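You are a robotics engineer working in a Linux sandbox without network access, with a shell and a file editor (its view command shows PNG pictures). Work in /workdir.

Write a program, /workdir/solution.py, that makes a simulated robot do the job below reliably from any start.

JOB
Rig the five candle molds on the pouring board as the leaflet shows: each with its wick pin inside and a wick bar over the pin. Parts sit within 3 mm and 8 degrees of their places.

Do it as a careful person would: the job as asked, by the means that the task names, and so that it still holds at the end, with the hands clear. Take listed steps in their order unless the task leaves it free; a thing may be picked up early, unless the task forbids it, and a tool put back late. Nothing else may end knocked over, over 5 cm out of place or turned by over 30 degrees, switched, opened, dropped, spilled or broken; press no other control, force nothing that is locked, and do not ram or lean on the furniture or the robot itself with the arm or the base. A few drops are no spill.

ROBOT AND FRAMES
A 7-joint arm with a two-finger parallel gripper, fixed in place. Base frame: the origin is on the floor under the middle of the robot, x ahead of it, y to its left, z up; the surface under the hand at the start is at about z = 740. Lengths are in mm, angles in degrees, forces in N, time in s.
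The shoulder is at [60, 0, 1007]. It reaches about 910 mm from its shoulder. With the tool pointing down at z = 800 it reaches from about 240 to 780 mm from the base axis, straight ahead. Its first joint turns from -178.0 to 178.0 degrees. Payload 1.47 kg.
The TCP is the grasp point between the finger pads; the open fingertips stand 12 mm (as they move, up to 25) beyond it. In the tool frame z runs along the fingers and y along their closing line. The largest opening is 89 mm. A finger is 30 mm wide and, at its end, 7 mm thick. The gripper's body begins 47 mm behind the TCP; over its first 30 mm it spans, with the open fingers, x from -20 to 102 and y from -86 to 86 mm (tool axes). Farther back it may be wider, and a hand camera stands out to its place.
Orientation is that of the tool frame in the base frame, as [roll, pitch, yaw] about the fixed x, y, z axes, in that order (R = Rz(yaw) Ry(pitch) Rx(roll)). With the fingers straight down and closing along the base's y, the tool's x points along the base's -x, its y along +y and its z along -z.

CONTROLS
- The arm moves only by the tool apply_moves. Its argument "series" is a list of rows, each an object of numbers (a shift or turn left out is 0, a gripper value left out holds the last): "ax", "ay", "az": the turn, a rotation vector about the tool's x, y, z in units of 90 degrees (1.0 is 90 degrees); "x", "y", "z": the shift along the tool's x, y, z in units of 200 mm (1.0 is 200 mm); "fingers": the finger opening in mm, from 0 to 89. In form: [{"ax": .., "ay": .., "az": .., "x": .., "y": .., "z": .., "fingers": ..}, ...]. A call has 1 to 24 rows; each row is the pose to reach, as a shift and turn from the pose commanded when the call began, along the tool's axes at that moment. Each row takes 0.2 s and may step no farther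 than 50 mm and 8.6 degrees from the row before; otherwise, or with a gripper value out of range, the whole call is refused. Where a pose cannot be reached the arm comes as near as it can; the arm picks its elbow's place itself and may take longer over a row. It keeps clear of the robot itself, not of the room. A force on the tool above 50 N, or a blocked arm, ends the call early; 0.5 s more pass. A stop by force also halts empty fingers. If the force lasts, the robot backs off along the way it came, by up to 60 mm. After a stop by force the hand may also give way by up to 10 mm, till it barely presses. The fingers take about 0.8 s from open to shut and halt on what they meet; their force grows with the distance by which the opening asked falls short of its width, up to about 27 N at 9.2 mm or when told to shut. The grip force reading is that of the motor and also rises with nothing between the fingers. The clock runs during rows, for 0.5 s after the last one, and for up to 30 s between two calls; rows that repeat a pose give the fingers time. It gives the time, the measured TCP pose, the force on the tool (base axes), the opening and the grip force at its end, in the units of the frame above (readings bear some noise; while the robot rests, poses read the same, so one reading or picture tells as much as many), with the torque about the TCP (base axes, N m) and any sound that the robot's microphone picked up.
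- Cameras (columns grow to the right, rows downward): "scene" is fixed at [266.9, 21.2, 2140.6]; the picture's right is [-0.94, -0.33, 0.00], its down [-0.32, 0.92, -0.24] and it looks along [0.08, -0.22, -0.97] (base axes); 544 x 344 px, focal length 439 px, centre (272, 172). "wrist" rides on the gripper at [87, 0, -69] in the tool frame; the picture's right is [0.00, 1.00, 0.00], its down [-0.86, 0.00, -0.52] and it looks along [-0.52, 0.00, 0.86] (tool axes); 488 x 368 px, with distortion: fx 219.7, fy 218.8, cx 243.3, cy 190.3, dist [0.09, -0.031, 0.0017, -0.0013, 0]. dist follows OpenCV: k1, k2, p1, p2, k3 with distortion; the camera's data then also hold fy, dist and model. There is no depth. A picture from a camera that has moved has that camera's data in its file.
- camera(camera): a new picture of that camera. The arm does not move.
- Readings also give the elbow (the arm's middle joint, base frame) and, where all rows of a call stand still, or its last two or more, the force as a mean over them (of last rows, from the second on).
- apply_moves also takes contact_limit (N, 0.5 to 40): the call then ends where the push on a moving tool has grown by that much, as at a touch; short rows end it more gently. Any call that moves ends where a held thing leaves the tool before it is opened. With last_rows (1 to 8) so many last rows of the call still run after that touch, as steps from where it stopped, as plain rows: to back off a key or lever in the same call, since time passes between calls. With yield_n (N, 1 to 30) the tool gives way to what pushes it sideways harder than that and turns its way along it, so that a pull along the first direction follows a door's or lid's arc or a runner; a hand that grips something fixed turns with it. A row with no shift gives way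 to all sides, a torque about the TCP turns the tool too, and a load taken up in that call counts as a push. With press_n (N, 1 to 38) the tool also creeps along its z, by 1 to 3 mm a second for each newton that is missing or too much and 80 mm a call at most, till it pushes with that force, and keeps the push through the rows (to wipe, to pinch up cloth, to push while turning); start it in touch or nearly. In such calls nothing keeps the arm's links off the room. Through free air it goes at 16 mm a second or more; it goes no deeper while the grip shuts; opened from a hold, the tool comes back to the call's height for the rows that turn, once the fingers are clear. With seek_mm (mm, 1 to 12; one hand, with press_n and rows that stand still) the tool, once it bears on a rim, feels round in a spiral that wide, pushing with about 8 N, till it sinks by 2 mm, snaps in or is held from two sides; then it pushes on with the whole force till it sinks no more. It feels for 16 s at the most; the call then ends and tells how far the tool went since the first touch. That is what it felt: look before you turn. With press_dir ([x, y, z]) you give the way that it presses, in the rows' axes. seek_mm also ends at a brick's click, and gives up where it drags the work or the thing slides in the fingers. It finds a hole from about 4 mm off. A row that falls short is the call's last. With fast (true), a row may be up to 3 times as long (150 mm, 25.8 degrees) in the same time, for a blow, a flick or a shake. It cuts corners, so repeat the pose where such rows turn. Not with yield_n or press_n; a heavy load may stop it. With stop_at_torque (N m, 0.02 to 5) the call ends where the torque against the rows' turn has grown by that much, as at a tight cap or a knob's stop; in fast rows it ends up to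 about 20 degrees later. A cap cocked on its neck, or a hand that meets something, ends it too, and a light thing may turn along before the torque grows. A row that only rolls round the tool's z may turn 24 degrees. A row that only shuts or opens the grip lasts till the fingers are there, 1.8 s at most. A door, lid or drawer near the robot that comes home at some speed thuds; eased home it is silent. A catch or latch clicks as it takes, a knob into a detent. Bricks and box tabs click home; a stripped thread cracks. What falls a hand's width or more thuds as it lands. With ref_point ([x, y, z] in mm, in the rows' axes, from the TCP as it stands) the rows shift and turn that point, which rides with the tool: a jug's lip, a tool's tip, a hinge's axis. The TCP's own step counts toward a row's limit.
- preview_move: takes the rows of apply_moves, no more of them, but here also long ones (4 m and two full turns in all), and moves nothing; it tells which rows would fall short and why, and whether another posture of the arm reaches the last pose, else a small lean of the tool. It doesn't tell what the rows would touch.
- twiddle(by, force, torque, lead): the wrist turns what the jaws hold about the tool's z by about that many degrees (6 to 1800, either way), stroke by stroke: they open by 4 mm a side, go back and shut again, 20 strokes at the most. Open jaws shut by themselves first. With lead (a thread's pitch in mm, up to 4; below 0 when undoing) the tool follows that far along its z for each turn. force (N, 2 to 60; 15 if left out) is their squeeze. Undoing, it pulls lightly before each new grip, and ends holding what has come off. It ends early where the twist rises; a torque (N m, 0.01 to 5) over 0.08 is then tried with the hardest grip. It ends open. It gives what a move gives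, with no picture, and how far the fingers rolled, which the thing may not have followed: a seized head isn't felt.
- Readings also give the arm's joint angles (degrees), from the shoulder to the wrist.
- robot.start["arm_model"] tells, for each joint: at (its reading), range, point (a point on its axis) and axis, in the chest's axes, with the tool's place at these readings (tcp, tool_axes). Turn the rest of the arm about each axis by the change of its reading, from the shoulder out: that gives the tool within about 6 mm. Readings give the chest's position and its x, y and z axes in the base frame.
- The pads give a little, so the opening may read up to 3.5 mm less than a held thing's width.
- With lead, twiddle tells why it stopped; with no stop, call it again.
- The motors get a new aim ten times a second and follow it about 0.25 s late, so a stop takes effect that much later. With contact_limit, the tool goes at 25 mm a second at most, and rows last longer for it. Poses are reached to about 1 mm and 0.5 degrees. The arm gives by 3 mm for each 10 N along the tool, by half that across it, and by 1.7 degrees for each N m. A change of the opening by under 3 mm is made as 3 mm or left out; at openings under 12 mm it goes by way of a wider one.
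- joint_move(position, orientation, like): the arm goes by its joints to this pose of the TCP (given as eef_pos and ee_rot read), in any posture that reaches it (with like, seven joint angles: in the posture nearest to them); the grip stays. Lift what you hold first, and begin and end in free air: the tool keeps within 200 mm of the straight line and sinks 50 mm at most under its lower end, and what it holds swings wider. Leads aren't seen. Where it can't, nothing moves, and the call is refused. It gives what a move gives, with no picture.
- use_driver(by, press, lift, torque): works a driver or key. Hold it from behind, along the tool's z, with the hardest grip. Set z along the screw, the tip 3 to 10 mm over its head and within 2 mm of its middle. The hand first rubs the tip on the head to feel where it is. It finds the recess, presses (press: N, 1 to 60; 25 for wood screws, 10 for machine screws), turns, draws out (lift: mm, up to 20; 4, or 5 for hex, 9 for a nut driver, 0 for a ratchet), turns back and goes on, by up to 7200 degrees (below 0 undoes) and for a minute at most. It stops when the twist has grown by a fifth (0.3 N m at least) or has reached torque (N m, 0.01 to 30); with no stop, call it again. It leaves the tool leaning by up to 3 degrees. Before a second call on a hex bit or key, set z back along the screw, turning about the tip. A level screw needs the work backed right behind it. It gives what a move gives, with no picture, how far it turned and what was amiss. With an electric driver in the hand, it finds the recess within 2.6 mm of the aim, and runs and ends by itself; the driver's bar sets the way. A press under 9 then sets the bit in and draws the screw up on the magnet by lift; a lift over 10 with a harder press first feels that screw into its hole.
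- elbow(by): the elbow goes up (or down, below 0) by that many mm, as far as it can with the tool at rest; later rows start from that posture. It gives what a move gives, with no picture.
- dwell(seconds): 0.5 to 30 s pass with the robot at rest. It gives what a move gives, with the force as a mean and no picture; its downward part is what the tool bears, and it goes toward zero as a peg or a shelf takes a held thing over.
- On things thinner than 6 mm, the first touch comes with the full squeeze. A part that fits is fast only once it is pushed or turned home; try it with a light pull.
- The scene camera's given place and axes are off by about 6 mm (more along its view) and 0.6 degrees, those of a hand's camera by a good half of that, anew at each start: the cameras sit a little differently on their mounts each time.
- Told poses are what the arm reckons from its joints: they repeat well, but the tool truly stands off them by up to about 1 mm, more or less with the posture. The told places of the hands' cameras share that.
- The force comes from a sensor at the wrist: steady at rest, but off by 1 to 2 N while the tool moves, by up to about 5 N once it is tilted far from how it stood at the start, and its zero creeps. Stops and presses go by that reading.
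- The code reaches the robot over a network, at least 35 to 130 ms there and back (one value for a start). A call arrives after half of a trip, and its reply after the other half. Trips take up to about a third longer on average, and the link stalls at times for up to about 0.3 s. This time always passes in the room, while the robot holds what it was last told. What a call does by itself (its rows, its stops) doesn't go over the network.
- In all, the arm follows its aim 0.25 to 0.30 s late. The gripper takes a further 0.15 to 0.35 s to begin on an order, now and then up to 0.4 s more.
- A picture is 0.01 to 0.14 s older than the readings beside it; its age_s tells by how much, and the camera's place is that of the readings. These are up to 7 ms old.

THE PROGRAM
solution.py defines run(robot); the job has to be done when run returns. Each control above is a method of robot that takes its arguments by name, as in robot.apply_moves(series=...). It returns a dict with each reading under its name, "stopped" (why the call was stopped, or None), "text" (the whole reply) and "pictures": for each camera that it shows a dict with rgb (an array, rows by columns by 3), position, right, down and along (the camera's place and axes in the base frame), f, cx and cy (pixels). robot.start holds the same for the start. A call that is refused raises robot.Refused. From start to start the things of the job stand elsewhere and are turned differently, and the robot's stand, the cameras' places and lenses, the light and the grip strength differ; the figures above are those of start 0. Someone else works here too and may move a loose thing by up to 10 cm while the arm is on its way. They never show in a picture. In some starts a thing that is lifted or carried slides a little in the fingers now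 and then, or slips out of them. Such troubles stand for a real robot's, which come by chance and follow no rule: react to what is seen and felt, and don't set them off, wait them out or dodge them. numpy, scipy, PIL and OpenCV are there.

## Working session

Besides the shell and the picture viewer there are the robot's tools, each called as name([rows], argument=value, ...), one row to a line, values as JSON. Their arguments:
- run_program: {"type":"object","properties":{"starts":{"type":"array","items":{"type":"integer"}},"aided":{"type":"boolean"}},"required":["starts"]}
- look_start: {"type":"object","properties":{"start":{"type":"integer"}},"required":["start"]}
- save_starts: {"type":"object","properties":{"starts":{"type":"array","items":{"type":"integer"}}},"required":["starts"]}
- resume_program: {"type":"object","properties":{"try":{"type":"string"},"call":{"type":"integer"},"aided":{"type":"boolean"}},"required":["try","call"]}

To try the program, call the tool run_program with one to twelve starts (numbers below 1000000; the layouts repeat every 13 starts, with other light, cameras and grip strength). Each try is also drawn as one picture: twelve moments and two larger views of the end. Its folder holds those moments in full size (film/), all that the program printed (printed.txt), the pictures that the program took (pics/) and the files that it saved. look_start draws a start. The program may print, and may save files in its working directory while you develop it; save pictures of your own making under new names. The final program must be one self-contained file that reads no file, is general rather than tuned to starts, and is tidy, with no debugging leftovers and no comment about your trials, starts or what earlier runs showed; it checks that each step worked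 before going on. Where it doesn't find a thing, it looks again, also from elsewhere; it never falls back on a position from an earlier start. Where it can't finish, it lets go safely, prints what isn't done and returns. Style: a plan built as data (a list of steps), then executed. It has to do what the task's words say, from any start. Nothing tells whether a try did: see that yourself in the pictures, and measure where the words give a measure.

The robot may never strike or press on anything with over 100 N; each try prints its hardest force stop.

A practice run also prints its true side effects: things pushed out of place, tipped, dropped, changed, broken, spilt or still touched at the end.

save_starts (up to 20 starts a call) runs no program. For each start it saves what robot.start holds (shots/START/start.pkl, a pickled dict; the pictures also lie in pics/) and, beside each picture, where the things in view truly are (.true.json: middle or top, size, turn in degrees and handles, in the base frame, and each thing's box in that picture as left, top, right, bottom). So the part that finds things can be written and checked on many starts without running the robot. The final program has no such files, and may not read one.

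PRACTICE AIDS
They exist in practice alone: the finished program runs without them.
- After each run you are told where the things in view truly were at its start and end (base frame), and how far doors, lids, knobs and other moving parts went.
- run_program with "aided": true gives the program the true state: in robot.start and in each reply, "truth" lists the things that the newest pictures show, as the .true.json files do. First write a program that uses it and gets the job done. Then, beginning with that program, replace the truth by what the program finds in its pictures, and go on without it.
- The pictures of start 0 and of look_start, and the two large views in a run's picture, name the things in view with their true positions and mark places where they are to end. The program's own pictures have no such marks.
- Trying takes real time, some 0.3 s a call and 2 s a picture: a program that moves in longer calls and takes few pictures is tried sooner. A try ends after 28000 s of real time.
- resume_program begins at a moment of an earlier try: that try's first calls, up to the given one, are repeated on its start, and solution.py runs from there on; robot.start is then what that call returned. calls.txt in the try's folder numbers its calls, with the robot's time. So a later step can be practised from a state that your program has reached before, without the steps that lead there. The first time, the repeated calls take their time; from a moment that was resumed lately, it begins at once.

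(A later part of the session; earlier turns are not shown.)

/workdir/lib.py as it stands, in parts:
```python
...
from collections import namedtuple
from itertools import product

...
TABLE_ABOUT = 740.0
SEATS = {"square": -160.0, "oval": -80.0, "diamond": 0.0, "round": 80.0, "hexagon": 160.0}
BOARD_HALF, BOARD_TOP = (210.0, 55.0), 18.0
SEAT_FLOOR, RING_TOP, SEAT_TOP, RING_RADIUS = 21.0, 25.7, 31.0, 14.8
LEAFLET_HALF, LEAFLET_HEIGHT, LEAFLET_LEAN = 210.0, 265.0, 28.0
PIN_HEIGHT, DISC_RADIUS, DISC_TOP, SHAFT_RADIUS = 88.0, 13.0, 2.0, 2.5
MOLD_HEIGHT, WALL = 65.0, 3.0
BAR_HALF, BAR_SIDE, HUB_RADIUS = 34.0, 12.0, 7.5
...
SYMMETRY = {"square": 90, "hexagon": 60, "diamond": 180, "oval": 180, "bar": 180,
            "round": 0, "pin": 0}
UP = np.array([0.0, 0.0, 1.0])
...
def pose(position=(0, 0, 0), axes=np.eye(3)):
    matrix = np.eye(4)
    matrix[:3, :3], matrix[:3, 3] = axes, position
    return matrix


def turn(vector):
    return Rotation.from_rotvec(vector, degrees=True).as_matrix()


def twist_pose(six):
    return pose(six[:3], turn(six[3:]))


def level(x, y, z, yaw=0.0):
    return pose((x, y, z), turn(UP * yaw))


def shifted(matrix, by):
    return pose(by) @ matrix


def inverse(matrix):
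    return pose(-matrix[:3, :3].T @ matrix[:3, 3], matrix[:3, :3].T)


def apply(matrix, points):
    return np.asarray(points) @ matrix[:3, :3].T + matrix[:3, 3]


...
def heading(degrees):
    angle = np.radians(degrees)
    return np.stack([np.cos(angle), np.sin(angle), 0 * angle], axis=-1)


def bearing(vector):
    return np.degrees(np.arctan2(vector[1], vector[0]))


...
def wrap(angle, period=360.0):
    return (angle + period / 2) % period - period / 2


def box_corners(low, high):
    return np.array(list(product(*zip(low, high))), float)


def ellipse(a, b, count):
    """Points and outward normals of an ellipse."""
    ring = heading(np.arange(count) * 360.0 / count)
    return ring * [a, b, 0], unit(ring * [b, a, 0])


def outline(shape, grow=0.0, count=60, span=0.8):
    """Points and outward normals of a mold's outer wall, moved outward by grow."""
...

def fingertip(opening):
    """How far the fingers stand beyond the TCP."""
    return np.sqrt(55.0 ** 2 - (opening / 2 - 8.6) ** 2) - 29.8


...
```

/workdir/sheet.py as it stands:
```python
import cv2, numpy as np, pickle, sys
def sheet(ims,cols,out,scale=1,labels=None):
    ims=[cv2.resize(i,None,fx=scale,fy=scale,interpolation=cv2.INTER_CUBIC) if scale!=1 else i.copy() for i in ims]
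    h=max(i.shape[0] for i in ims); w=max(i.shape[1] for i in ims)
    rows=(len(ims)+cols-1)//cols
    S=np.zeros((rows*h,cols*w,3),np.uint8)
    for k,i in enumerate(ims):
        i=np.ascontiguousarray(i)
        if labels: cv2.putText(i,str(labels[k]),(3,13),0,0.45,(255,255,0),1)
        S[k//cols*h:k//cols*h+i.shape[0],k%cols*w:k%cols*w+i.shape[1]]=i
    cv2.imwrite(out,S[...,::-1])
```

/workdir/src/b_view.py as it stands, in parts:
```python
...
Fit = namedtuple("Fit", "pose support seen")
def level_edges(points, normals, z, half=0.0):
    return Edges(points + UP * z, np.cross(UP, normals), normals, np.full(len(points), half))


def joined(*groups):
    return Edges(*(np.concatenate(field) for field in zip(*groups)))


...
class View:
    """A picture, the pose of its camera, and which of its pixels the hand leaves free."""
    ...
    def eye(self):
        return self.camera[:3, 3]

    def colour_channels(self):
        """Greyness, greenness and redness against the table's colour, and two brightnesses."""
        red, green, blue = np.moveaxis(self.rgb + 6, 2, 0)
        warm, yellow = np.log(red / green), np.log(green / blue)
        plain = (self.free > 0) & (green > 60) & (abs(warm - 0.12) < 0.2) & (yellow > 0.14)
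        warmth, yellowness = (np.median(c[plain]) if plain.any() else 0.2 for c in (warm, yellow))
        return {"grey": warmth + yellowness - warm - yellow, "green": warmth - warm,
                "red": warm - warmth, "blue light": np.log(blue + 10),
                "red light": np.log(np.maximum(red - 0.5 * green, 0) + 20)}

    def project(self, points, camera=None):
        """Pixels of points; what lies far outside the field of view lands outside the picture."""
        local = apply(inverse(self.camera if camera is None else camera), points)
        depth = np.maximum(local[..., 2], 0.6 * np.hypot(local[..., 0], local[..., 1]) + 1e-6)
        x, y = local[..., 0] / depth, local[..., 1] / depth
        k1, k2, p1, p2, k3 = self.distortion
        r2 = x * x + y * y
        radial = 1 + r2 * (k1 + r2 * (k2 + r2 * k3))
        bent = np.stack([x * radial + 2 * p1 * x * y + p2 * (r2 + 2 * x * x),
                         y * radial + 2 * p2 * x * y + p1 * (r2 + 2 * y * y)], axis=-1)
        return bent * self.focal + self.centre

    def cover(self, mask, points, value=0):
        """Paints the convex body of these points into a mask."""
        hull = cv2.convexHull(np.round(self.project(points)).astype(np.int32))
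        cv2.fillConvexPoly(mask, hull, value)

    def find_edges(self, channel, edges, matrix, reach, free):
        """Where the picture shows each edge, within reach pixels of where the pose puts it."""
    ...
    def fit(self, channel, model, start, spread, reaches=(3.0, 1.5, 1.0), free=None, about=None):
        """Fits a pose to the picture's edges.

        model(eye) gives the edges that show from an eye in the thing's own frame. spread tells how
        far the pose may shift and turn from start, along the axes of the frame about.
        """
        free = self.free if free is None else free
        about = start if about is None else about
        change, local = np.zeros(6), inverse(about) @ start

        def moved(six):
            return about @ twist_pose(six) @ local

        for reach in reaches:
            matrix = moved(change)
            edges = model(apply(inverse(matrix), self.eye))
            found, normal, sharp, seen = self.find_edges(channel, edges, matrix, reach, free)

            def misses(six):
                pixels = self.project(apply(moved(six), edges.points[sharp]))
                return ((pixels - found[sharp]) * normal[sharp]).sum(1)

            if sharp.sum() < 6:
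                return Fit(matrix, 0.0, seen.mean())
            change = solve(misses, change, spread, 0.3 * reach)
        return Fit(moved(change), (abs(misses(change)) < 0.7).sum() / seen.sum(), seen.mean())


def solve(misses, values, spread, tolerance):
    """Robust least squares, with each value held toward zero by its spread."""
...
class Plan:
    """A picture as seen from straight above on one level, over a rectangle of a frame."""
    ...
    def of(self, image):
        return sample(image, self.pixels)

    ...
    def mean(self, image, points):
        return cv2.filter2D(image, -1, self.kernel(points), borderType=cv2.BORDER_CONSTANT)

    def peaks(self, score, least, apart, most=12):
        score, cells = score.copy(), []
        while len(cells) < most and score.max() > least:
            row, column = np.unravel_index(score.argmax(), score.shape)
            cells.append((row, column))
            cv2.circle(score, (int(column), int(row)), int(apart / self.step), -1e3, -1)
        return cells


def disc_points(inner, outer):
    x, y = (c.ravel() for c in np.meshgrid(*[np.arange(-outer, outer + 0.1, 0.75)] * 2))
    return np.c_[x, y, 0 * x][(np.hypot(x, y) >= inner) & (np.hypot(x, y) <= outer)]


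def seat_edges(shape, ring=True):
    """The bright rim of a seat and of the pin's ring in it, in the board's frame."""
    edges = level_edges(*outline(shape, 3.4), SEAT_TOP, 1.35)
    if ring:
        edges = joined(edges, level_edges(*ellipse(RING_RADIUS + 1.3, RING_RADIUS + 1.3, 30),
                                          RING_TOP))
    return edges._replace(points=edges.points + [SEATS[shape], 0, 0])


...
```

View /workdir/v/a.png

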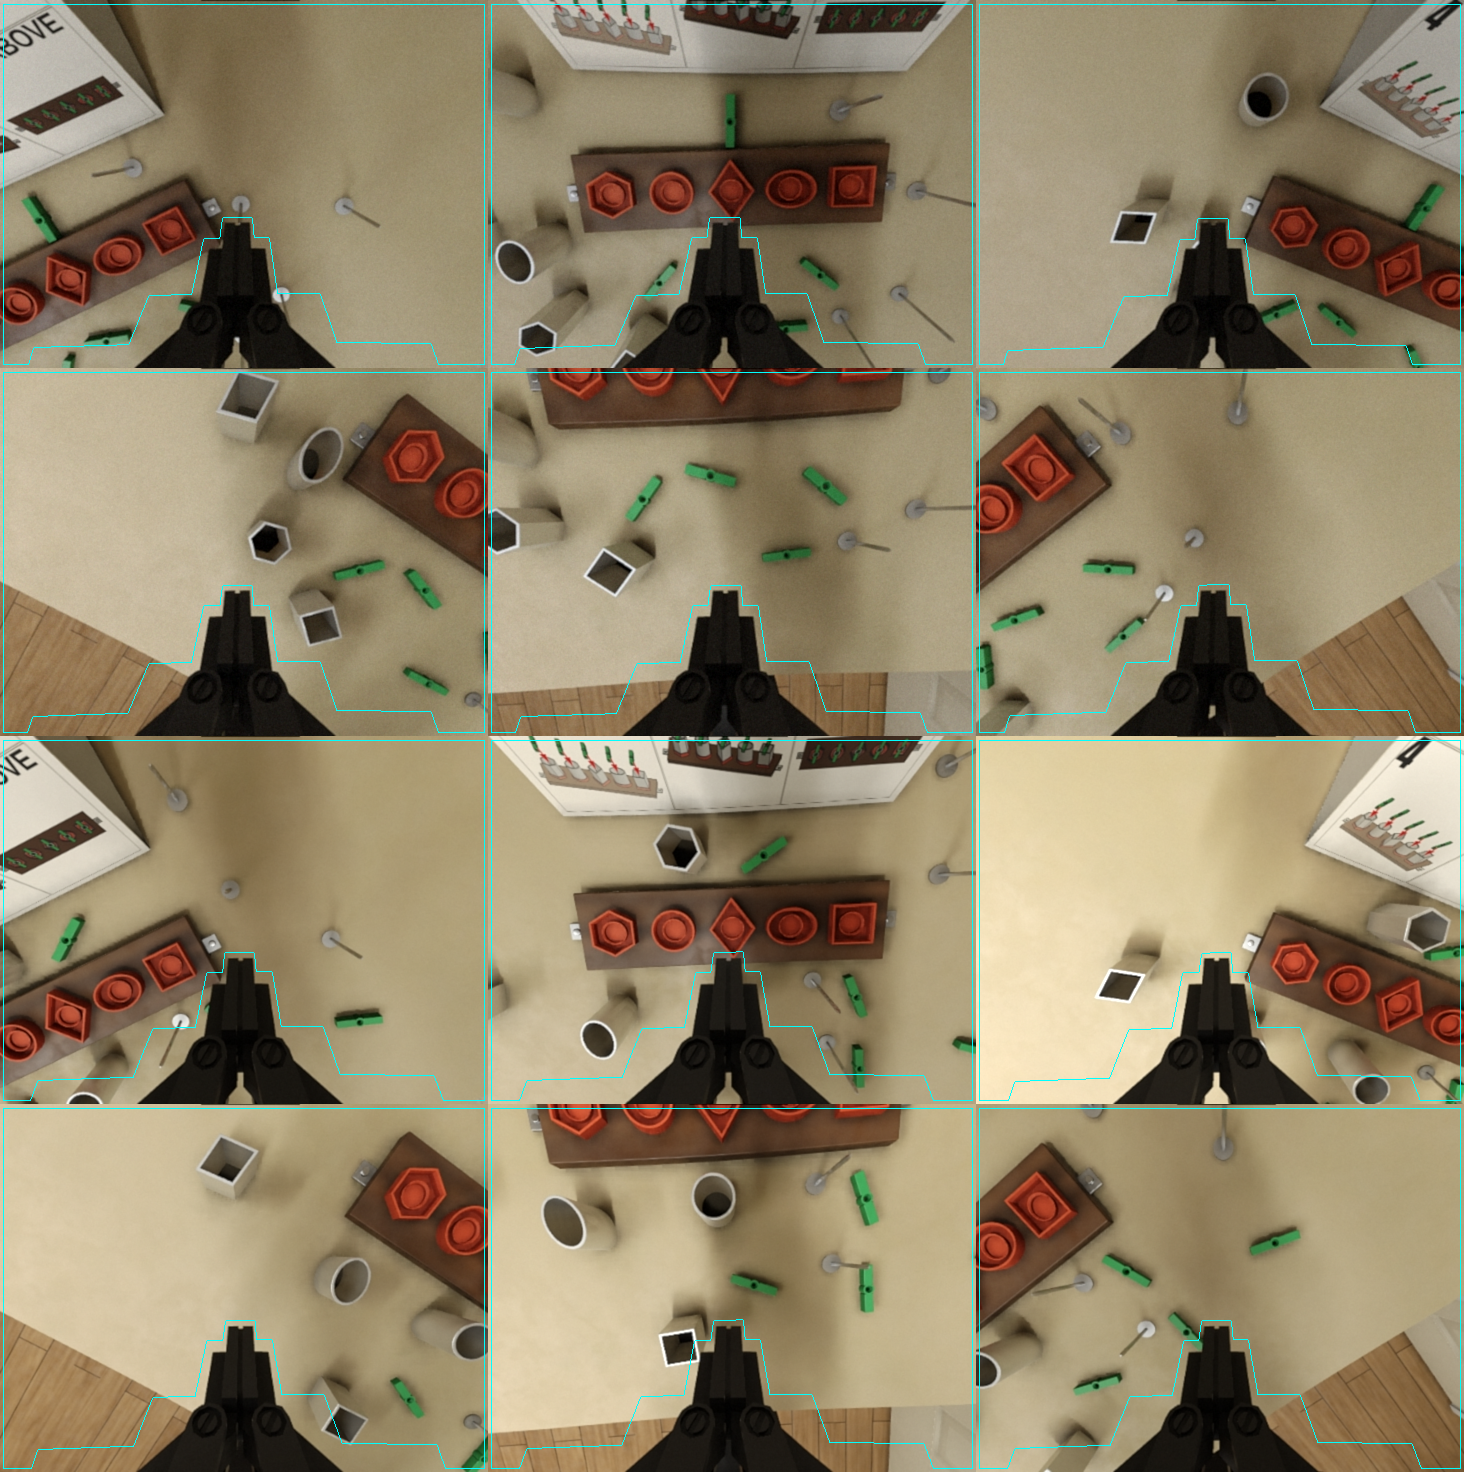

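```bash
cd /workdir/src; python3 - <<'E'
s=open('b_view.py').read()
s=s.replace('''        return Fit(moved(change), (abs(misses(change)) < 0.7).sum() / seen.sum(), seen.mean())
''','''        support = np.exp(-(misses(change) / 0.7) ** 2).sum() / seen.sum()
        return Fit(moved(change), support, seen.mean())
''')
i=s.index('def seat_edges'); open('b_view.py','w').write(s[:i].rstrip()+'\n\n')
E
cat > c_find.py <<'E'

# ------------------------------------------------------------------------------------------------
# Finding the board and the leaflet
# ------------------------------------------------------------------------------------------------

def seat_edges(shape):
    """The bright rim of a seat and the outside of the pin's ring, in the board's frame."""
    edges = joined(level_edges(*outline(shape, 3.4), SEAT_TOP, 1.35),
                   level_edges(*ellipse(RING_RADIUS, RING_RADIUS, 30), RING_TOP))
    return edges._replace(points=edges.points + [SEATS[shape], 0, 0])


BOARD_EDGES = joined(*(seat_edges(shape) for shape in SEATS))


def guess_board(view, centre, half, step):
    """The share that shows of the best row of five red seats near a place, and its pose."""
    plan = Plan(view, level(*centre[:2], TABLE_ABOUT), RING_TOP, (-half,) * 2, (half,) * 2, step)
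    red = plan.of((view.channels["red"] > 0.55) * view.free)
    seats = plan.mean(red, disc_points(0, 24)) - plan.mean(red, disc_points(40, 48))
    best = (-1.0, None)
    for yaw in range(0, 180, 2):
        score = plan.mean(seats, np.outer(list(SEATS.values()), heading(yaw)))
        if score.max() > best[0]:
            x, y, _ = plan.points.reshape(-1, 3)[score.argmax()]
            best = (score.max(), level(x, y, TABLE_ABOUT, yaw))
    return best


def fit_board(view, guess):
    """The board's pose in one picture, from a guess that may be 2 cm off."""
    rims = BOARD_EDGES.points[BOARD_EDGES.half > 0]
    fits = []
    for height in (-8, 0, 8):
        plan = Plan(view, shifted(guess, UP * height), SEAT_TOP, (-230, -70), (230, 70), 1.0)
        score = plan.mean(plan.stripes(view.channels["red light"], view.free), rims)
        near = (slice(45, -45), slice(205, -205))
        place = plan.points[near].reshape(-1, 3)[score[near].argmax()] - UP * SEAT_TOP
        fits.append(view.fit("red light", lambda eye: BOARD_EDGES, pose(place, guess[:3, :3]),
                             (10, 10, 10, 0, 0, 3), (4, 2.5, 1.5, 1)))
    return max(fits, key=lambda fit: fit.support)


def calibrate(views, boards):
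    """How the hand's camera truly sits and where the board is, from several views of the board."""
    sightings = []
    for view, board in zip(views, boards):
        found, normal, sharp, _ = view.find_edges("red light", BOARD_EDGES, board, 1.0, view.free)
        sightings.append((view, BOARD_EDGES.points[sharp], found[sharp], normal[sharp]))

    def misses(values):
        board, mount = boards[0] @ twist_pose(values[6:]), twist_pose(values[:6])
        return np.concatenate([((view.project(apply(board, points), view.told @ mount) - found)
                                * normal).sum(1) for view, points, found, normal in sightings])

    values = np.zeros(12)
    for tolerance in (10, 2, 0.5):
        values = solve(misses, values, (4, 4, 6, 0.5, 0.5, 0.5, 20, 20, 20, 0, 0, 3), tolerance)
    return twist_pose(values[:6]), boards[0] @ twist_pose(values[6:]), np.median(abs(misses(values)))


def find_leaflet(views, board):
    """The frame of the leaflet: the middle of its foot line, with y toward the board."""
    total = weight = 1e-6
    for view in views:
        plan = Plan(view, board, 0, (-520, -400), (520, -60), 3.0)
        total = total + plan.of(np.clip(view.channels["grey"], 0, 0.2) * view.free)
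        weight = weight + plan.of(view.free)
    pale = (total / weight).astype(np.float32)
    foot = np.outer(np.linspace(-1, 1, 60), [LEAFLET_HALF, 0, 0])
    best = (-1.0, None)
    for yaw in range(-16, 17, 2):
        behind, before = (plan.mean(pale, apply(level(0, 0, 0, yaw), foot + [0, y, 0]))
                          for y in (-6, 6))
        score = behind - before
        if score.max() > best[0]:
            place = plan.points.reshape(-1, 3)[score.argmax()]
            best = (score.max(), pose(place, board[:3, :3] @ turn(UP * yaw)))
    return best[1] if best[0] > 0.06 else None


# ------------------------------------------------------------------------------------------------
# Finding the parts
# ------------------------------------------------------------------------------------------------

def silhouette(points, normals, height, eye):
    """The outline of a low prism: its foot on the side of the eye, its top on the far side."""
    facing = ((eye - points) * normals).sum(1) > 0
    return level_edges(points + np.outer(~facing, UP * height), normals, 0.0)


def bar_outline():
    along, over = np.r_[-31:-9:10j, 9:31:10j], np.linspace(-4, 4, 7)
    points, normals = [], []
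    for side in (1, -1):
        points += [(x, side * BAR_SIDE / 2, 0) for x in along]
        points += [(side * BAR_HALF, y, 0) for y in over]
        normals += [(0, side, 0)] * len(along) + [(side, 0, 0)] * len(over)
    return np.array(points), np.array(normals, float)


def part_model(kind):
    """The colour channel in which a part shows best, and its edges as seen from an eye."""
    if kind == "pin":
        return "grey", lambda eye: silhouette(*ellipse(DISC_RADIUS, DISC_RADIUS, 48), DISC_TOP, eye)
    if kind == "bar":
        return "green", lambda eye: silhouette(*bar_outline(), BAR_SIDE, eye)
    return "blue light", lambda eye: level_edges(*outline(kind, -WALL / 2), MOLD_HEIGHT, WALL / 2)


def fit_standing(view, kind, guess, free):
    """Refines the pose of a part that stands level, at about the guessed height."""
    spread = (5, 5, 0.4, 0, 0, 10 if SYMMETRY[kind] else 0)
    return view.fit(*part_model(kind), guess, spread, free=free)


def pin_guesses(view, plan, free):
    grey = plan.of(np.clip(view.channels["grey"], -0.05, 0.25) * (view.rgb[..., 1] > 35) * free)
    score = plan.mean(grey, disc_points(4, 11)) - plan.mean(abs(grey), disc_points(16, 19))
    return [("pin", cell, 0) for cell in plan.peaks(score, 0.05, 18)]


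def bar_guesses(view, plan, free):
    green = plan.of((view.channels["green"] > 0.35) * free)
    yaws = np.arange(0, 180, 7.5)
    body = np.array(list(product(np.arange(-32, 33, 1.0), (-4, -2, 0, 2, 4), (0,))))
    points, normals = bar_outline()
    scores = np.array([plan.mean(green, body @ turn(UP * -yaw))
                       - plan.mean(green, (points + 5 * normals) @ turn(UP * -yaw)) for yaw in yaws])
    return [("bar", cell, yaws[scores[(..., *cell)].argmax()])
            for cell in plan.peaks(scores.max(0), 0.4, 22)]


def mold_guesses(view, plan, free):
    stripes = plan.stripes(view.channels["blue light"], free)
    guesses = []
    for kind in SEATS:
        yaws = np.arange(0, SYMMETRY[kind] or 1, 7.5)
        rim = outline(kind, -WALL / 2, 120, 0.95)[0]
        scores = np.array([plan.mean(stripes, rim @ turn(UP * -yaw)) for yaw in yaws])
        guesses += [(kind, cell, yaws[scores[(..., *cell)].argmax()])
                    for cell in plan.peaks(scores.max(0), 0.4, 30, most=5)]
    return guesses


def find_standing(view, frame, low, high, free):
    """All level parts that show in a rectangle of a frame, as (kind, fit), the surest first."""
    found = []
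    for guesses, z in ((pin_guesses, DISC_TOP), (bar_guesses, 0.7 * BAR_SIDE),
                       (mold_guesses, MOLD_HEIGHT)):
        plan = Plan(view, frame, z, low, high, 1.5)
        for kind, cell, yaw in guesses(view, plan, free):
            guess = pose(plan.points[cell] - UP * z, frame[:3, :3] @ turn(UP * yaw))
            found.append((kind, fit_standing(view, kind, guess, free)))
    return sorted(found, key=lambda item: -item[1].support)

E
python3 - <<'E'
s=open('/workdir/src/a_geom.py').read()
s=s.replace("21.0, 25.7, 31.0, 14.8","21.0, 25.7, 31.0, 16.1")
open('/workdir/src/a_geom.py','w').write(s)
s=open('/workdir/src/b_view.py').read()
s=s.replace('''    def peaks(self''','''    def stripes(self, image, free):
        """Near 1 on narrow bright stripes, near 0 elsewhere."""
        flat = self.of(image)
        size = 2 * int(4 / self.step + 0.5) + 1
        shape = cv2.getStructuringElement(cv2.MORPH_ELLIPSE, (size, size))
        return np.tanh(cv2.morphologyEx(flat, cv2.MORPH_TOPHAT, shape) / 0.15) * (self.of(free) > 0.99)

    def peaks(self''')
open('/workdir/src/b_view.py','w').write(s)
E
cat a_geom.py b_view.py c_find.py d_arm.py > ../lib.py; cd ..; cat > t1.py <<'E'
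from lib import *; import pickle,json,time,sys
def kind_of(n): return {'wick pin':'pin','wick bar':'bar','hexagonal mold':'hexagon'}.get(n,n.split()[0])
rows=[]
for s in range(12):
    D=pickle.load(open(f'runs/005_start{s}/log.pkl','rb'))
    T=[t for t in json.load(open(f'shots/{s}/pics/000_scene.true.json'))['things'] if t['name']!='leaflet']
    V=[View(e['pic'],np.eye(4),e['tool'],e['opening']) for e in D['log']]
    t=time.time()
    F=[fit_board(v,D['board']) for v in V]; ok=[i for i,f in enumerate(F) if f.support>.45 and f.seen>.3]
    mount,b,miss=calibrate([V[i] for i in ok],[F[i].pose for i in ok])
    V=[View(e['pic'],mount,e['tool'],e['opening']) for e in D['log']]
    lf=find_leaflet(V[7:10],b); q=inverse(b)@lf
    print(s,np.round([f.support for f in F],2),b[:3,3].round(1),round(bearing(b[:3,0]),1),mount[:3,3].round(1),round(miss,2),q[:2,3].round(),round(bearing(q[:3,0])),round(time.time()-t,1))
    for vi,v in enumerate(V[7:]):
        free=v.free.copy()
        v.cover(free,apply(lf,[[x,y,z] for x in(-215,215) for y,z in((3,0),(-200,0),(-141,268))]))
        c=apply(inverse(b),v.eye)[:2]; t=time.time()
        for k,f in find_standing(v,b,c-330,c+330,free):
            d=[np.linalg.norm(np.array(t['centre'][:2])-f.pose[:2,3]) for t in T]; j=int(np.argmin(d))
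            rows.append((s,vi,k,kind_of(T[j]['name']),j,d[j],f.support,f.seen,wrap(bearing(f.pose[:3,0])-T[j]['yaw'],SYMMETRY[k] or 1e-9),*apply(inverse(b),f.pose[:3,3])[:2],np.linalg.norm(f.pose[:2,3]-v.eye[:2])))
pickle.dump(rows,open('rows.pkl','wb'))
E
time python3 t1.py; cat > t2.py <<'E'
import pickle,numpy as np
R=pickle.load(open('rows.pkl','rb'))
for k in ('pin','bar','square','oval','diamond','round','hexagon'):
    g=np.array([r[5:9] for r in R if r[2]==k and r[3]==k and r[5]<8 and r[7]>.6])
    best={}
    for r in R:
        if r[2]==k==r[3] and r[5]<8: best[r[0],r[4]]=max(best.get((r[0],r[4]),0),r[6]*r[7])
    print(k,len(best),'best',np.round(sorted(best.values())[:4],2),'sup',np.percentile(g[:,1],[5,25,50]).round(2),'err',np.percentile(g[:,0],[50,95]).round(1),'yaw',np.percentile(abs(g[:,3]),[50,95]).round(1))
    bad=sorted([r for r in R if r[2]==k and not(r[3]==k and r[5]<8) and r[7]>.6],key=lambda r:-r[6])[:7]
    print('   false',[(r[0],r[1],r[3][:3],int(r[5]),round(float(r[6]),2),int(r[9]),int(r[10])) for r in bad])
E
python3 t2.py
```

```text
0 [0.7  0.83 0.77 0.82 0.8  0.87 0.85 0.78 0.7  0.7  0.86 0.92 0.82] [ 469.4 -442.   740. ] 44.9 [ 3.3 -1.9 -2.9] 0.24 [ 194. -289.] 16 2.2
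1 [0.67 0.81 0.77 0.75 0.74 0.86 0.83 0.78 0.67 0.68 0.82 0.95 0.79] [ 468.8 -441.1  739.5] 45.0 [ 0.4  2.9 -0.5] 0.23 [ 221. -268.] 16 1.8
2 [0.68 0.85 0.77 0.75 0.69 0.87 0.84 0.76 0.69 0.64 0.8  0.85 0.83] [ 504.7 -405.3  739.6] 45.1 [-0.4 -0.7 -6. ] 0.24 [-103. -322.] -16 1.7
3 [0.53 0.64 0.64 0.62 0.63 0.76 0.64 0.66 0.58 0.6  0.76 0.93 0.73] [ 468.9 -441.3  738.6] 44.9 [ 3.  -1.7  8.7] 0.3 [ 182. -283.] 16 2.0
4 [0.48 0.61 0.62 0.61 0.57 0.73 0.63 0.61 0.55 0.49 0.62 0.83 0.64] [643.9 -30.5 739.9] 89.9 [ 1.1  0.4 -2. ] 0.32 [ 176. -295.] 16 2.0
5 [0.56 0.7  0.65 0.67 0.7  0.8  0.69 0.68 0.6  0.58 0.71 0.89 0.71] [ 469.8 -440.5  739.3] 45.1 [ 2.  -0.9  8. ] 0.28 [ 194. -283.] 16 2.0
6 [0.61 0.74 0.68 0.76 0.73 0.81 0.74 0.73 0.63 0.63 0.71 0.92 0.79] [ 505.1 -406.1  741.4] 45.0 [-0.6  1.5  3.2] 0.29 [-133. -298.] -16 1.4
7 [0.59 0.68 0.63 0.68 0.69 0.77 0.69 0.66 0.62 0.62 0.77 0.86 0.71] [ 435.1 -476.2  740. ] 45.0 [ 0.1  4.  -0.4] 0.28 [ 275. -253.] 16 2.1
8 [0.63 0.81 0.75 0.78 0.77 0.89 0.81 0.76 0.68 0.69 0.87 0.91 0.82] [644.1 -30.  740.5] 90.0 [-1.9 -0.1 -8.3] 0.24 [ 161. -304.] 16 2.1
9 [0.73 0.83 0.74 0.83 0.83 0.85 0.83 0.81 0.75 0.73 0.86 0.94 0.85] [ 540.4 -370.9  739.4] 45.0 [1.4 0.3 3.1] 0.22 [-259. -250.] -16 2.2
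10 [0.63 0.74 0.71 0.7  0.71 0.79 0.75 0.75 0.62 0.62 0.82 0.95 0.75] [694.2  20.3 740.3] 90.0 [0.1 2.3 4.5] 0.29 [-184. -277.] -16 1.9
11 [0.55 0.69 0.64 0.7  0.69 0.73 0.71 0.66 0.59 0.58 0.69 0.86 0.73] [644.   69.3 740.1] 90.0 [-0.4  2.8  4.1] 0.28 [-217. -268.] -16 1.9
pin 59 best [0.55 0.56 0.56 0.66] sup [0.36 0.56 0.76] err [1.2 2.8] yaw [0. 0.]
   false [(4, 2, 'ova', 142, 0.5, 220, 0), (10, 1, 'ova', 146, 0.5, 166, -214), (5, 2, 'ova', 137, 0.49, 219, 0), (11, 2, 'squ', 110, 0.47, 220, 0), (0, 2, 'ova', 88, 0.47, 220, 1), (2, 0, 'pin', 78, 0.46, -220, 0), (3, 3, 'hex', 11, 0.45, 261, 185)]
bar 60 best [0.39 0.41 0.41 0.48] sup [0.4  0.48 0.55] err [1.3 3.2] yaw [0.4 3.5]
   false [(2, 5, 'bar', 8, 0.65, -274, 239), (3, 1, 'bar', 17, 0.65, 125, 156), (0, 4, 'bar', 19, 0.63, -294, 72), (10, 3, 'bar', 9, 0.52, -29, 238), (3, 1, 'bar', 17, 0.52, -4, -109), (4, 3, 'bar', 22, 0.5, 8, 64), (0, 1, 'bar', 11, 0.49, -324, 243)]
square 12 best [0.74 0.82 0.87 0.89] sup [0.84 0.86 0.94] err [0.7 1.4] yaw [0.3 0.9]
   false [(11, 4, 'bar', 124, 0.7, -144, 21), (9, 4, 'ova', 115, 0.64, -140, 21), (9, 5, 'pin', 121, 0.61, -174, 21), (3, 5, 'pin', 87, 0.55, -174, 22), (8, 5, 'pin', 65, 0.53, -200, 50), (2, 5, 'pin', 86, 0.53, -173, 20), (0, 5, 'hex', 106, 0.51, -174, 21)]
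oval 12 best [0.88 0.89 0.89 0.9 ] sup [0.8  0.88 0.9 ] err [0.7 1.3] yaw [0.8 2.7]
   false [(3, 5, 'bar', 118, 0.74, -107, 21), (9, 5, 'ova', 88, 0.72, -107, 21), (5, 5, 'pin', 70, 0.71, -107, 21), (6, 5, 'squ', 87, 0.7, -106, 21), (11, 5, 'bar', 119, 0.67, -107, 21), (10, 5, 'bar', 105, 0.65, -106, 21), (0, 5, 'hex', 63, 0.61, -107, 21)]
diamond 12 best [0.86 0.88 0.9  0.91] sup [0.82 0.88 0.91] err [0.8 1.1] yaw [0.3 0.6]
   false [(0, 2, 'bar', 106, 0.58, 33, -3), (2, 2, 'bar', 99, 0.57, 33, -3), (1, 2, 'ova', 97, 0.56, 33, -2), (8, 2, 'squ', 117, 0.56, 33, -3), (9, 2, 'ova', 112, 0.53, 33, -3), (10, 2, 'pin', 94, 0.53, 33, -2), (11, 1, 'bar', 104, 0.52, 0, -9)]
round 12 best [0.6  0.73 0.75 0.76] sup [0.75 0.78 0.84] err [0.7 1.1] yaw [0. 0.]
   false [(3, 1, 'hex', 0, 0.47, 254, 177), (0, 1, 'hex', 0, 0.47, -85, 80), (6, 3, 'hex', 70, 0.44, 105, 21), (4, 5, 'hex', 0, 0.43, -37, 213), (10, 3, 'pin', 59, 0.43, 105, 21), (9, 1, 'ova', 94, 0.42, -75, -7), (5, 3, 'ova', 128, 0.42, 106, 21)]
hexagon 12 best [0.79 0.87 0.88 0.89] sup [0.79 0.87 0.9 ] err [0.5 0.8] yaw [0.4 1. ]
   false [(8, 1, 'rou', 0, 0.56, 182, 106), (10, 2, 'rou', 0, 0.56, 390, 97), (5, 3, 'rou', 2, 0.55, 14, 112), (7, 4, 'ova', 131, 0.53, 143, 20), (11, 1, 'rou', 0, 0.51, 154, 120), (6, 2, 'rou', 0, 0.49, 387, 86), (0, 5, 'hex', 66, 0.48, -110, 19)]
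real	2m29.964s
user	2m29.153s
sys	0m0.989s
```

```bash
cd /workdir; cat > t3.py <<'E'
from lib import *; import pickle,json
from sheet import sheet
ims=[]
for s,vi in ((3,8),(4,8),(0,8),(11,7)):
    D=pickle.load(open(f'runs/005_start{s}/log.pkl','rb')); e=D['log'][vi]
    v=View(e['pic'],D['mount'],e['tool'],e['opening'])
    g=lambda c,a,b:np.repeat(np.clip((c-a)/(b-a)*255,0,255).astype(np.uint8)[:200,:,None],3,2)
    ims+=[e['pic']['rgb'][:200],g(v.channels['grey'],-.2,.5),g(v.channels['green'],-.2,1.2)]
sheet(ims,3,'v/a.png',1.1)
E
python3 t3.py
```

```text
(no output)
```

View /workdir/v/a.png

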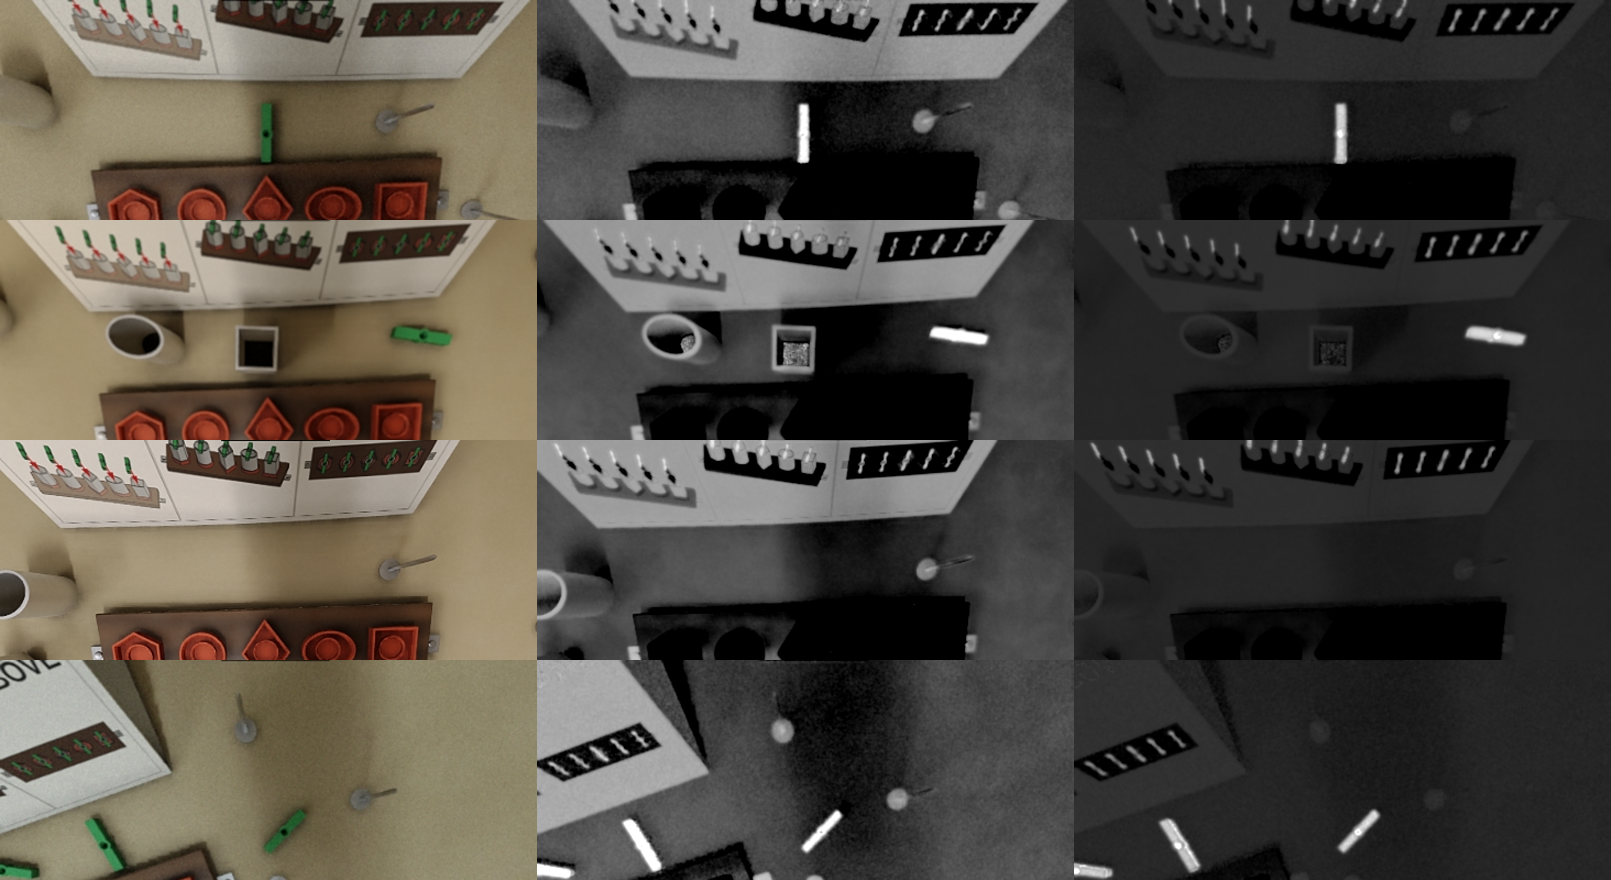

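```bash
cd /workdir/src; python3 - <<'E'
s=open('b_view.py').read()
i=s.index('    def colour_channels'); j=s.index('    def project')
s=s[:i]+'''    def colour_channels(self):
        """Tints against the table's colour, to find things by, and lights, to find edges by."""
        red, green, blue = np.moveaxis(self.rgb + 6, 2, 0)
        warm, yellow = np.log(red / green), np.log(green / blue)
        plain = (self.free > 0) & (green > 60) & (abs(warm - 0.12) < 0.2) & (yellow > 0.14)
        warmth, yellowness, light = (np.median(c[plain] if plain.any() else c)
                                     for c in (warm, yellow, red))
        return {"grey": warmth + yellowness - warm - yellow,
                "green": warmth - warm,
                "red": warm - warmth,
                "disc": (blue * np.exp(warmth + yellowness) - red) / light,
                "bar": (0.7 * green - red) / light,
                "rim": np.log(blue + 10),
                "seat": np.log(np.maximum(red - 0.5 * green, 0) + 20)}

'''+s[j:]
s=s.replace('''    def stripes(self, image, free):
        """Near 1 on narrow bright stripes, near 0 elsewhere."""
        flat = self.of(image)
        size = 2 * int(4 / self.step + 0.5) + 1
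        shape = cv2.getStructuringElement(cv2.MORPH_ELLIPSE, (size, size))
        return np.tanh(cv2.morphologyEx(flat, cv2.MORPH_TOPHAT, shape) / 0.15) * (self.of(free) > 0.99)
''','''    def spots(self, image, width):
        """How much brighter than their surroundings things narrower than width are."""
        size = 2 * int(width / 2 / self.step + 0.5) + 1
        shape = cv2.getStructuringElement(cv2.MORPH_ELLIPSE, (size, size))
        return cv2.morphologyEx(self.of(image), cv2.MORPH_TOPHAT, shape)
''')
open('b_view.py','w').write(s)
s=open('c_find.py').read()
s=s.replace('"red light"','"seat"').replace('"blue light"','"rim"').replace('return "grey", lambda','return "disc", lambda').replace('return "green", lambda','return "bar", lambda')
s=s.replace('''plan.mean(plan.stripes(view.channels["seat"], view.free), rims)''','''plan.mean(np.tanh(plan.spots(view.channels["seat"], 8) / 0.15), rims)''')
s=s.replace("total = weight = 1e-6","total, weight = 0.0, 1e-6").replace("(-520, -400), (520, -60)","(-520, -300), (520, -60)")
i=s.index('def pin_guesses'); j=s.index('def bar_guesses')
s=s[:i]+'''def pin_guesses(view, plan, free):
    usable = plan.of(free * (view.rgb[..., 1] > 30) * (view.channels["green"] < 0.25)) > 0.99
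    grey = np.minimum(plan.spots(np.maximum(view.channels["grey"], -0.2), 40), 0.25) * usable
    score = plan.mean(grey, disc_points(4, 11)) - plan.mean(grey, disc_points(16, 19))
    return [("pin", cell, 0) for cell in plan.peaks(score, 0.07, 18)]


'''+s[j:]
s=s.replace('''    stripes = plan.stripes(view.channels["rim"], free)
''','''    usable = plan.of(free * (abs(view.channels["red"]) < 0.3)) > 0.5
    stripes = np.tanh(plan.spots(view.channels["rim"], 8) / 0.15) * usable
''').replace("plan.peaks(scores.max(0), 0.4, 30, most=5)","plan.peaks(scores.max(0), 0.42, 30, most=4)")
i=s.index('def find_standing')
s=s[:i]+'''def find_standing(view, frame, low, high, free, bare):
    """All level parts that show in a rectangle of a frame, as (kind, fit).

    free marks the pixels in which a part may show, bare those in which the table may show.
    """
    found, bare = [], bare.copy()
    for guesses, z, mask, least in ((mold_guesses, MOLD_HEIGHT, free, 0.55),
                                    (bar_guesses, 0.7 * BAR_SIDE, free, 0.45),
                                    (pin_guesses, DISC_TOP, bare, 0.4)):
        plan = Plan(view, frame, z, low, high, 1.5)
        fits = [(kind, fit_standing(view, kind, pose(plan.points[cell] - UP * z,
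                                                     frame[:3, :3] @ turn(UP * yaw)), mask))
                for kind, cell, yaw in guesses(view, plan, mask)]
        for kind, fit in sorted(fits, key=lambda item: -item[1].support * item[1].seen):
            if fit.support > least and fit.seen > 0.7 and not any(
                    overlapping(kind, fit.pose, other, known.pose) for other, known in found):
                found.append((kind, fit))
                if kind in SEATS:
                    view.cover(bare, apply(fit.pose, surface(kind)))
    return found

'''
open('c_find.py','w').write(s)
s=open('a_geom.py').read()
s=s.replace('''def fingertip(opening)''','''def bar_outline():
    """Points and outward normals of a bar's straight sides and ends."""
    along, over = np.r_[-31:-9:10j, 9:31:10j], np.linspace(-4, 4, 7)
    points, normals = [], []
    for side in (1, -1):
        points += [(x, side * BAR_SIDE / 2, 0) for x in along]
        points += [(side * BAR_HALF, y, 0) for y in over]
        normals += [(0, side, 0)] * len(along) + [(side, 0, 0)] * len(over)
    return np.array(points), np.array(normals, float)


def layers(points, heights):
    return np.concatenate([points + UP * z for z in heights])


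@lru_cache(maxsize=None)
def surface(kind):
    """Points a few mm apart all over a part."""
    if kind == "pin":
        return np.r_[layers(ellipse(DISC_RADIUS, DISC_RADIUS, 12)[0], [0, DISC_TOP]),
                     layers(ellipse(SHAFT_RADIUS, SHAFT_RADIUS, 4)[0], np.linspace(8, PIN_HEIGHT, 12))]
    if kind == "bar":
        sides = np.array(list(product(np.linspace(-BAR_HALF, BAR_HALF, 11), (-6, 6), (0,))))
        return layers(np.r_[sides, [[0, HUB_RADIUS, 0], [0, -HUB_RADIUS, 0]]], [0, BAR_SIDE])
    return layers(outline(kind, 0, 28, 1.0)[0], np.linspace(0, MOLD_HEIGHT, 7))


def height_of(kind):
    return {"pin": PIN_HEIGHT, "bar": BAR_SIDE}.get(kind, MOLD_HEIGHT)


def middle(kind, matrix):
    return apply(matrix, UP * height_of(kind) / 2)


def overlapping(kind, matrix, other_kind, other_matrix):
    """Whether two sightings lie too close together to be two parts."""
    room = sum({"pin": 9.0, "bar": 5.5}.get(k, 17.0) for k in (kind, other_kind))
    return np.linalg.norm((middle(kind, matrix) - middle(other_kind, other_matrix))[:2]) < room


def fingertip(opening)''').replace("from itertools","from functools import lru_cache\nfrom itertools")
open('a_geom.py','w').write(s)
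s=open('c_find.py').read()
i=s.index('def bar_outline'); j=s.index('def part_model'); open('c_find.py','w').write(s[:i]+s[j:])
E
cat a_geom.py b_view.py c_find.py d_arm.py > ../lib.py; cd ..; python3 - <<'E'
s=open('t1.py').read()
s=s.replace("        c=apply(inverse(b),v.eye)","        bare=free.copy(); v.cover(bare,apply(b,box_corners((-210,-55,0),(210,55,18)))); v.cover(bare,apply(b,box_corners((-234,-13,0),(234,13,8))))\n        c=apply(inverse(b),v.eye)").replace("c+330,free)","c+330,free,bare)").replace("np.round([f.support for f in F],2),","")
open('t1.py','w').write(s)
E
time python3 t1.py; python3 t2.py
```

```text
0 [ 469.4 -442.   740. ] 44.9 [ 3.3 -1.9 -2.9] 0.24 [  26. -162.] 0 2.2
1 [ 468.8 -441.1  739.5] 45.0 [ 0.4  2.8 -0.5] 0.23 [  26. -159.] 0 1.4
2 [ 504.7 -405.3  739.6] 45.1 [-0.4 -0.7 -6. ] 0.24 [   2. -150.] -2 1.4
3 [ 468.9 -441.3  738.6] 44.9 [ 3.  -1.8  8.7] 0.29 [ -25. -153.] -2 1.5
4 [643.9 -30.5 739.9] 89.9 [ 1.1  0.4 -2. ] 0.32 [  -7. -156.] 0 1.9
5 [ 469.8 -440.5  739.3] 45.1 [ 2.  -0.9  8. ] 0.28 [   2. -156.] 0 1.6
6 [ 505.1 -406.1  741.4] 45.0 [-0.6  1.5  3.2] 0.29 [ -19. -156.] 0 2.7
7 [ 435.1 -476.2  740. ] 45.0 [ 0.1  4.1 -0.4] 0.28 [  -1. -156.] 0 1.6
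8 [644.1 -30.  740.5] 90.0 [-1.9 -0.1 -8.3] 0.24 [  23. -159.] 0 2.2
9 [ 540.4 -370.9  739.4] 45.0 [1.4 0.3 3.1] 0.22 [ -19. -156.] 0 2.1
10 [694.2  20.3 740.3] 90.0 [0.1 2.3 4.5] 0.29 [ -40. -156.] 0 2.1
11 [644.   69.3 740.1] 90.0 [-0.4  2.8  4.1] 0.28 [  -4. -156.] 0 2.1
pin 60 best [0.56 0.62 0.68 0.71] sup [0.47 0.6  0.74] err [1.2 2.8] yaw [0. 0.]
   false []
bar 60 best [0.49 0.63 0.7  0.72] sup [0.59 0.69 0.79] err [0.7 1.8] yaw [0.3 0.9]
   false [(2, 5, 'bar', 8, 0.69, -274, 239), (10, 3, 'bar', 9, 0.67, -29, 238), (10, 2, 'bar', 10, 0.59, -6, -93), (4, 4, 'bar', 9, 0.58, -313, 191), (0, 1, 'bar', 12, 0.56, -325, 243), (5, 5, 'bar', 8, 0.56, -189, 227), (9, 3, 'bar', 21, 0.5, 106, 234)]
square 12 best [0.74 0.82 0.87 0.89] sup [0.84 0.87 0.94] err [0.8 1.4] yaw [0.3 0.7]
   false [(9, 5, 'bar', 223, 0.72, -342, 425)]
oval 12 best [0.86 0.88 0.89 0.91] sup [0.86 0.89 0.91] err [0.7 1.3] yaw [0.8 2.3]
   false []
diamond 12 best [0.87 0.89 0.9  0.91] sup [0.83 0.89 0.91] err [0.8 1.1] yaw [0.2 0.6]
   false []
round 12 best [0.62 0.74 0.75 0.76] sup [0.74 0.79 0.82] err [0.6 1. ] yaw [0. 0.]
   false []
hexagon 12 best [0.79 0.88 0.88 0.89] sup [0.78 0.86 0.89] err [0.5 0.8] yaw [0.3 0.9]
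   false []
real	2m17.422s
user	2m17.101s
sys	0m0.652s
```

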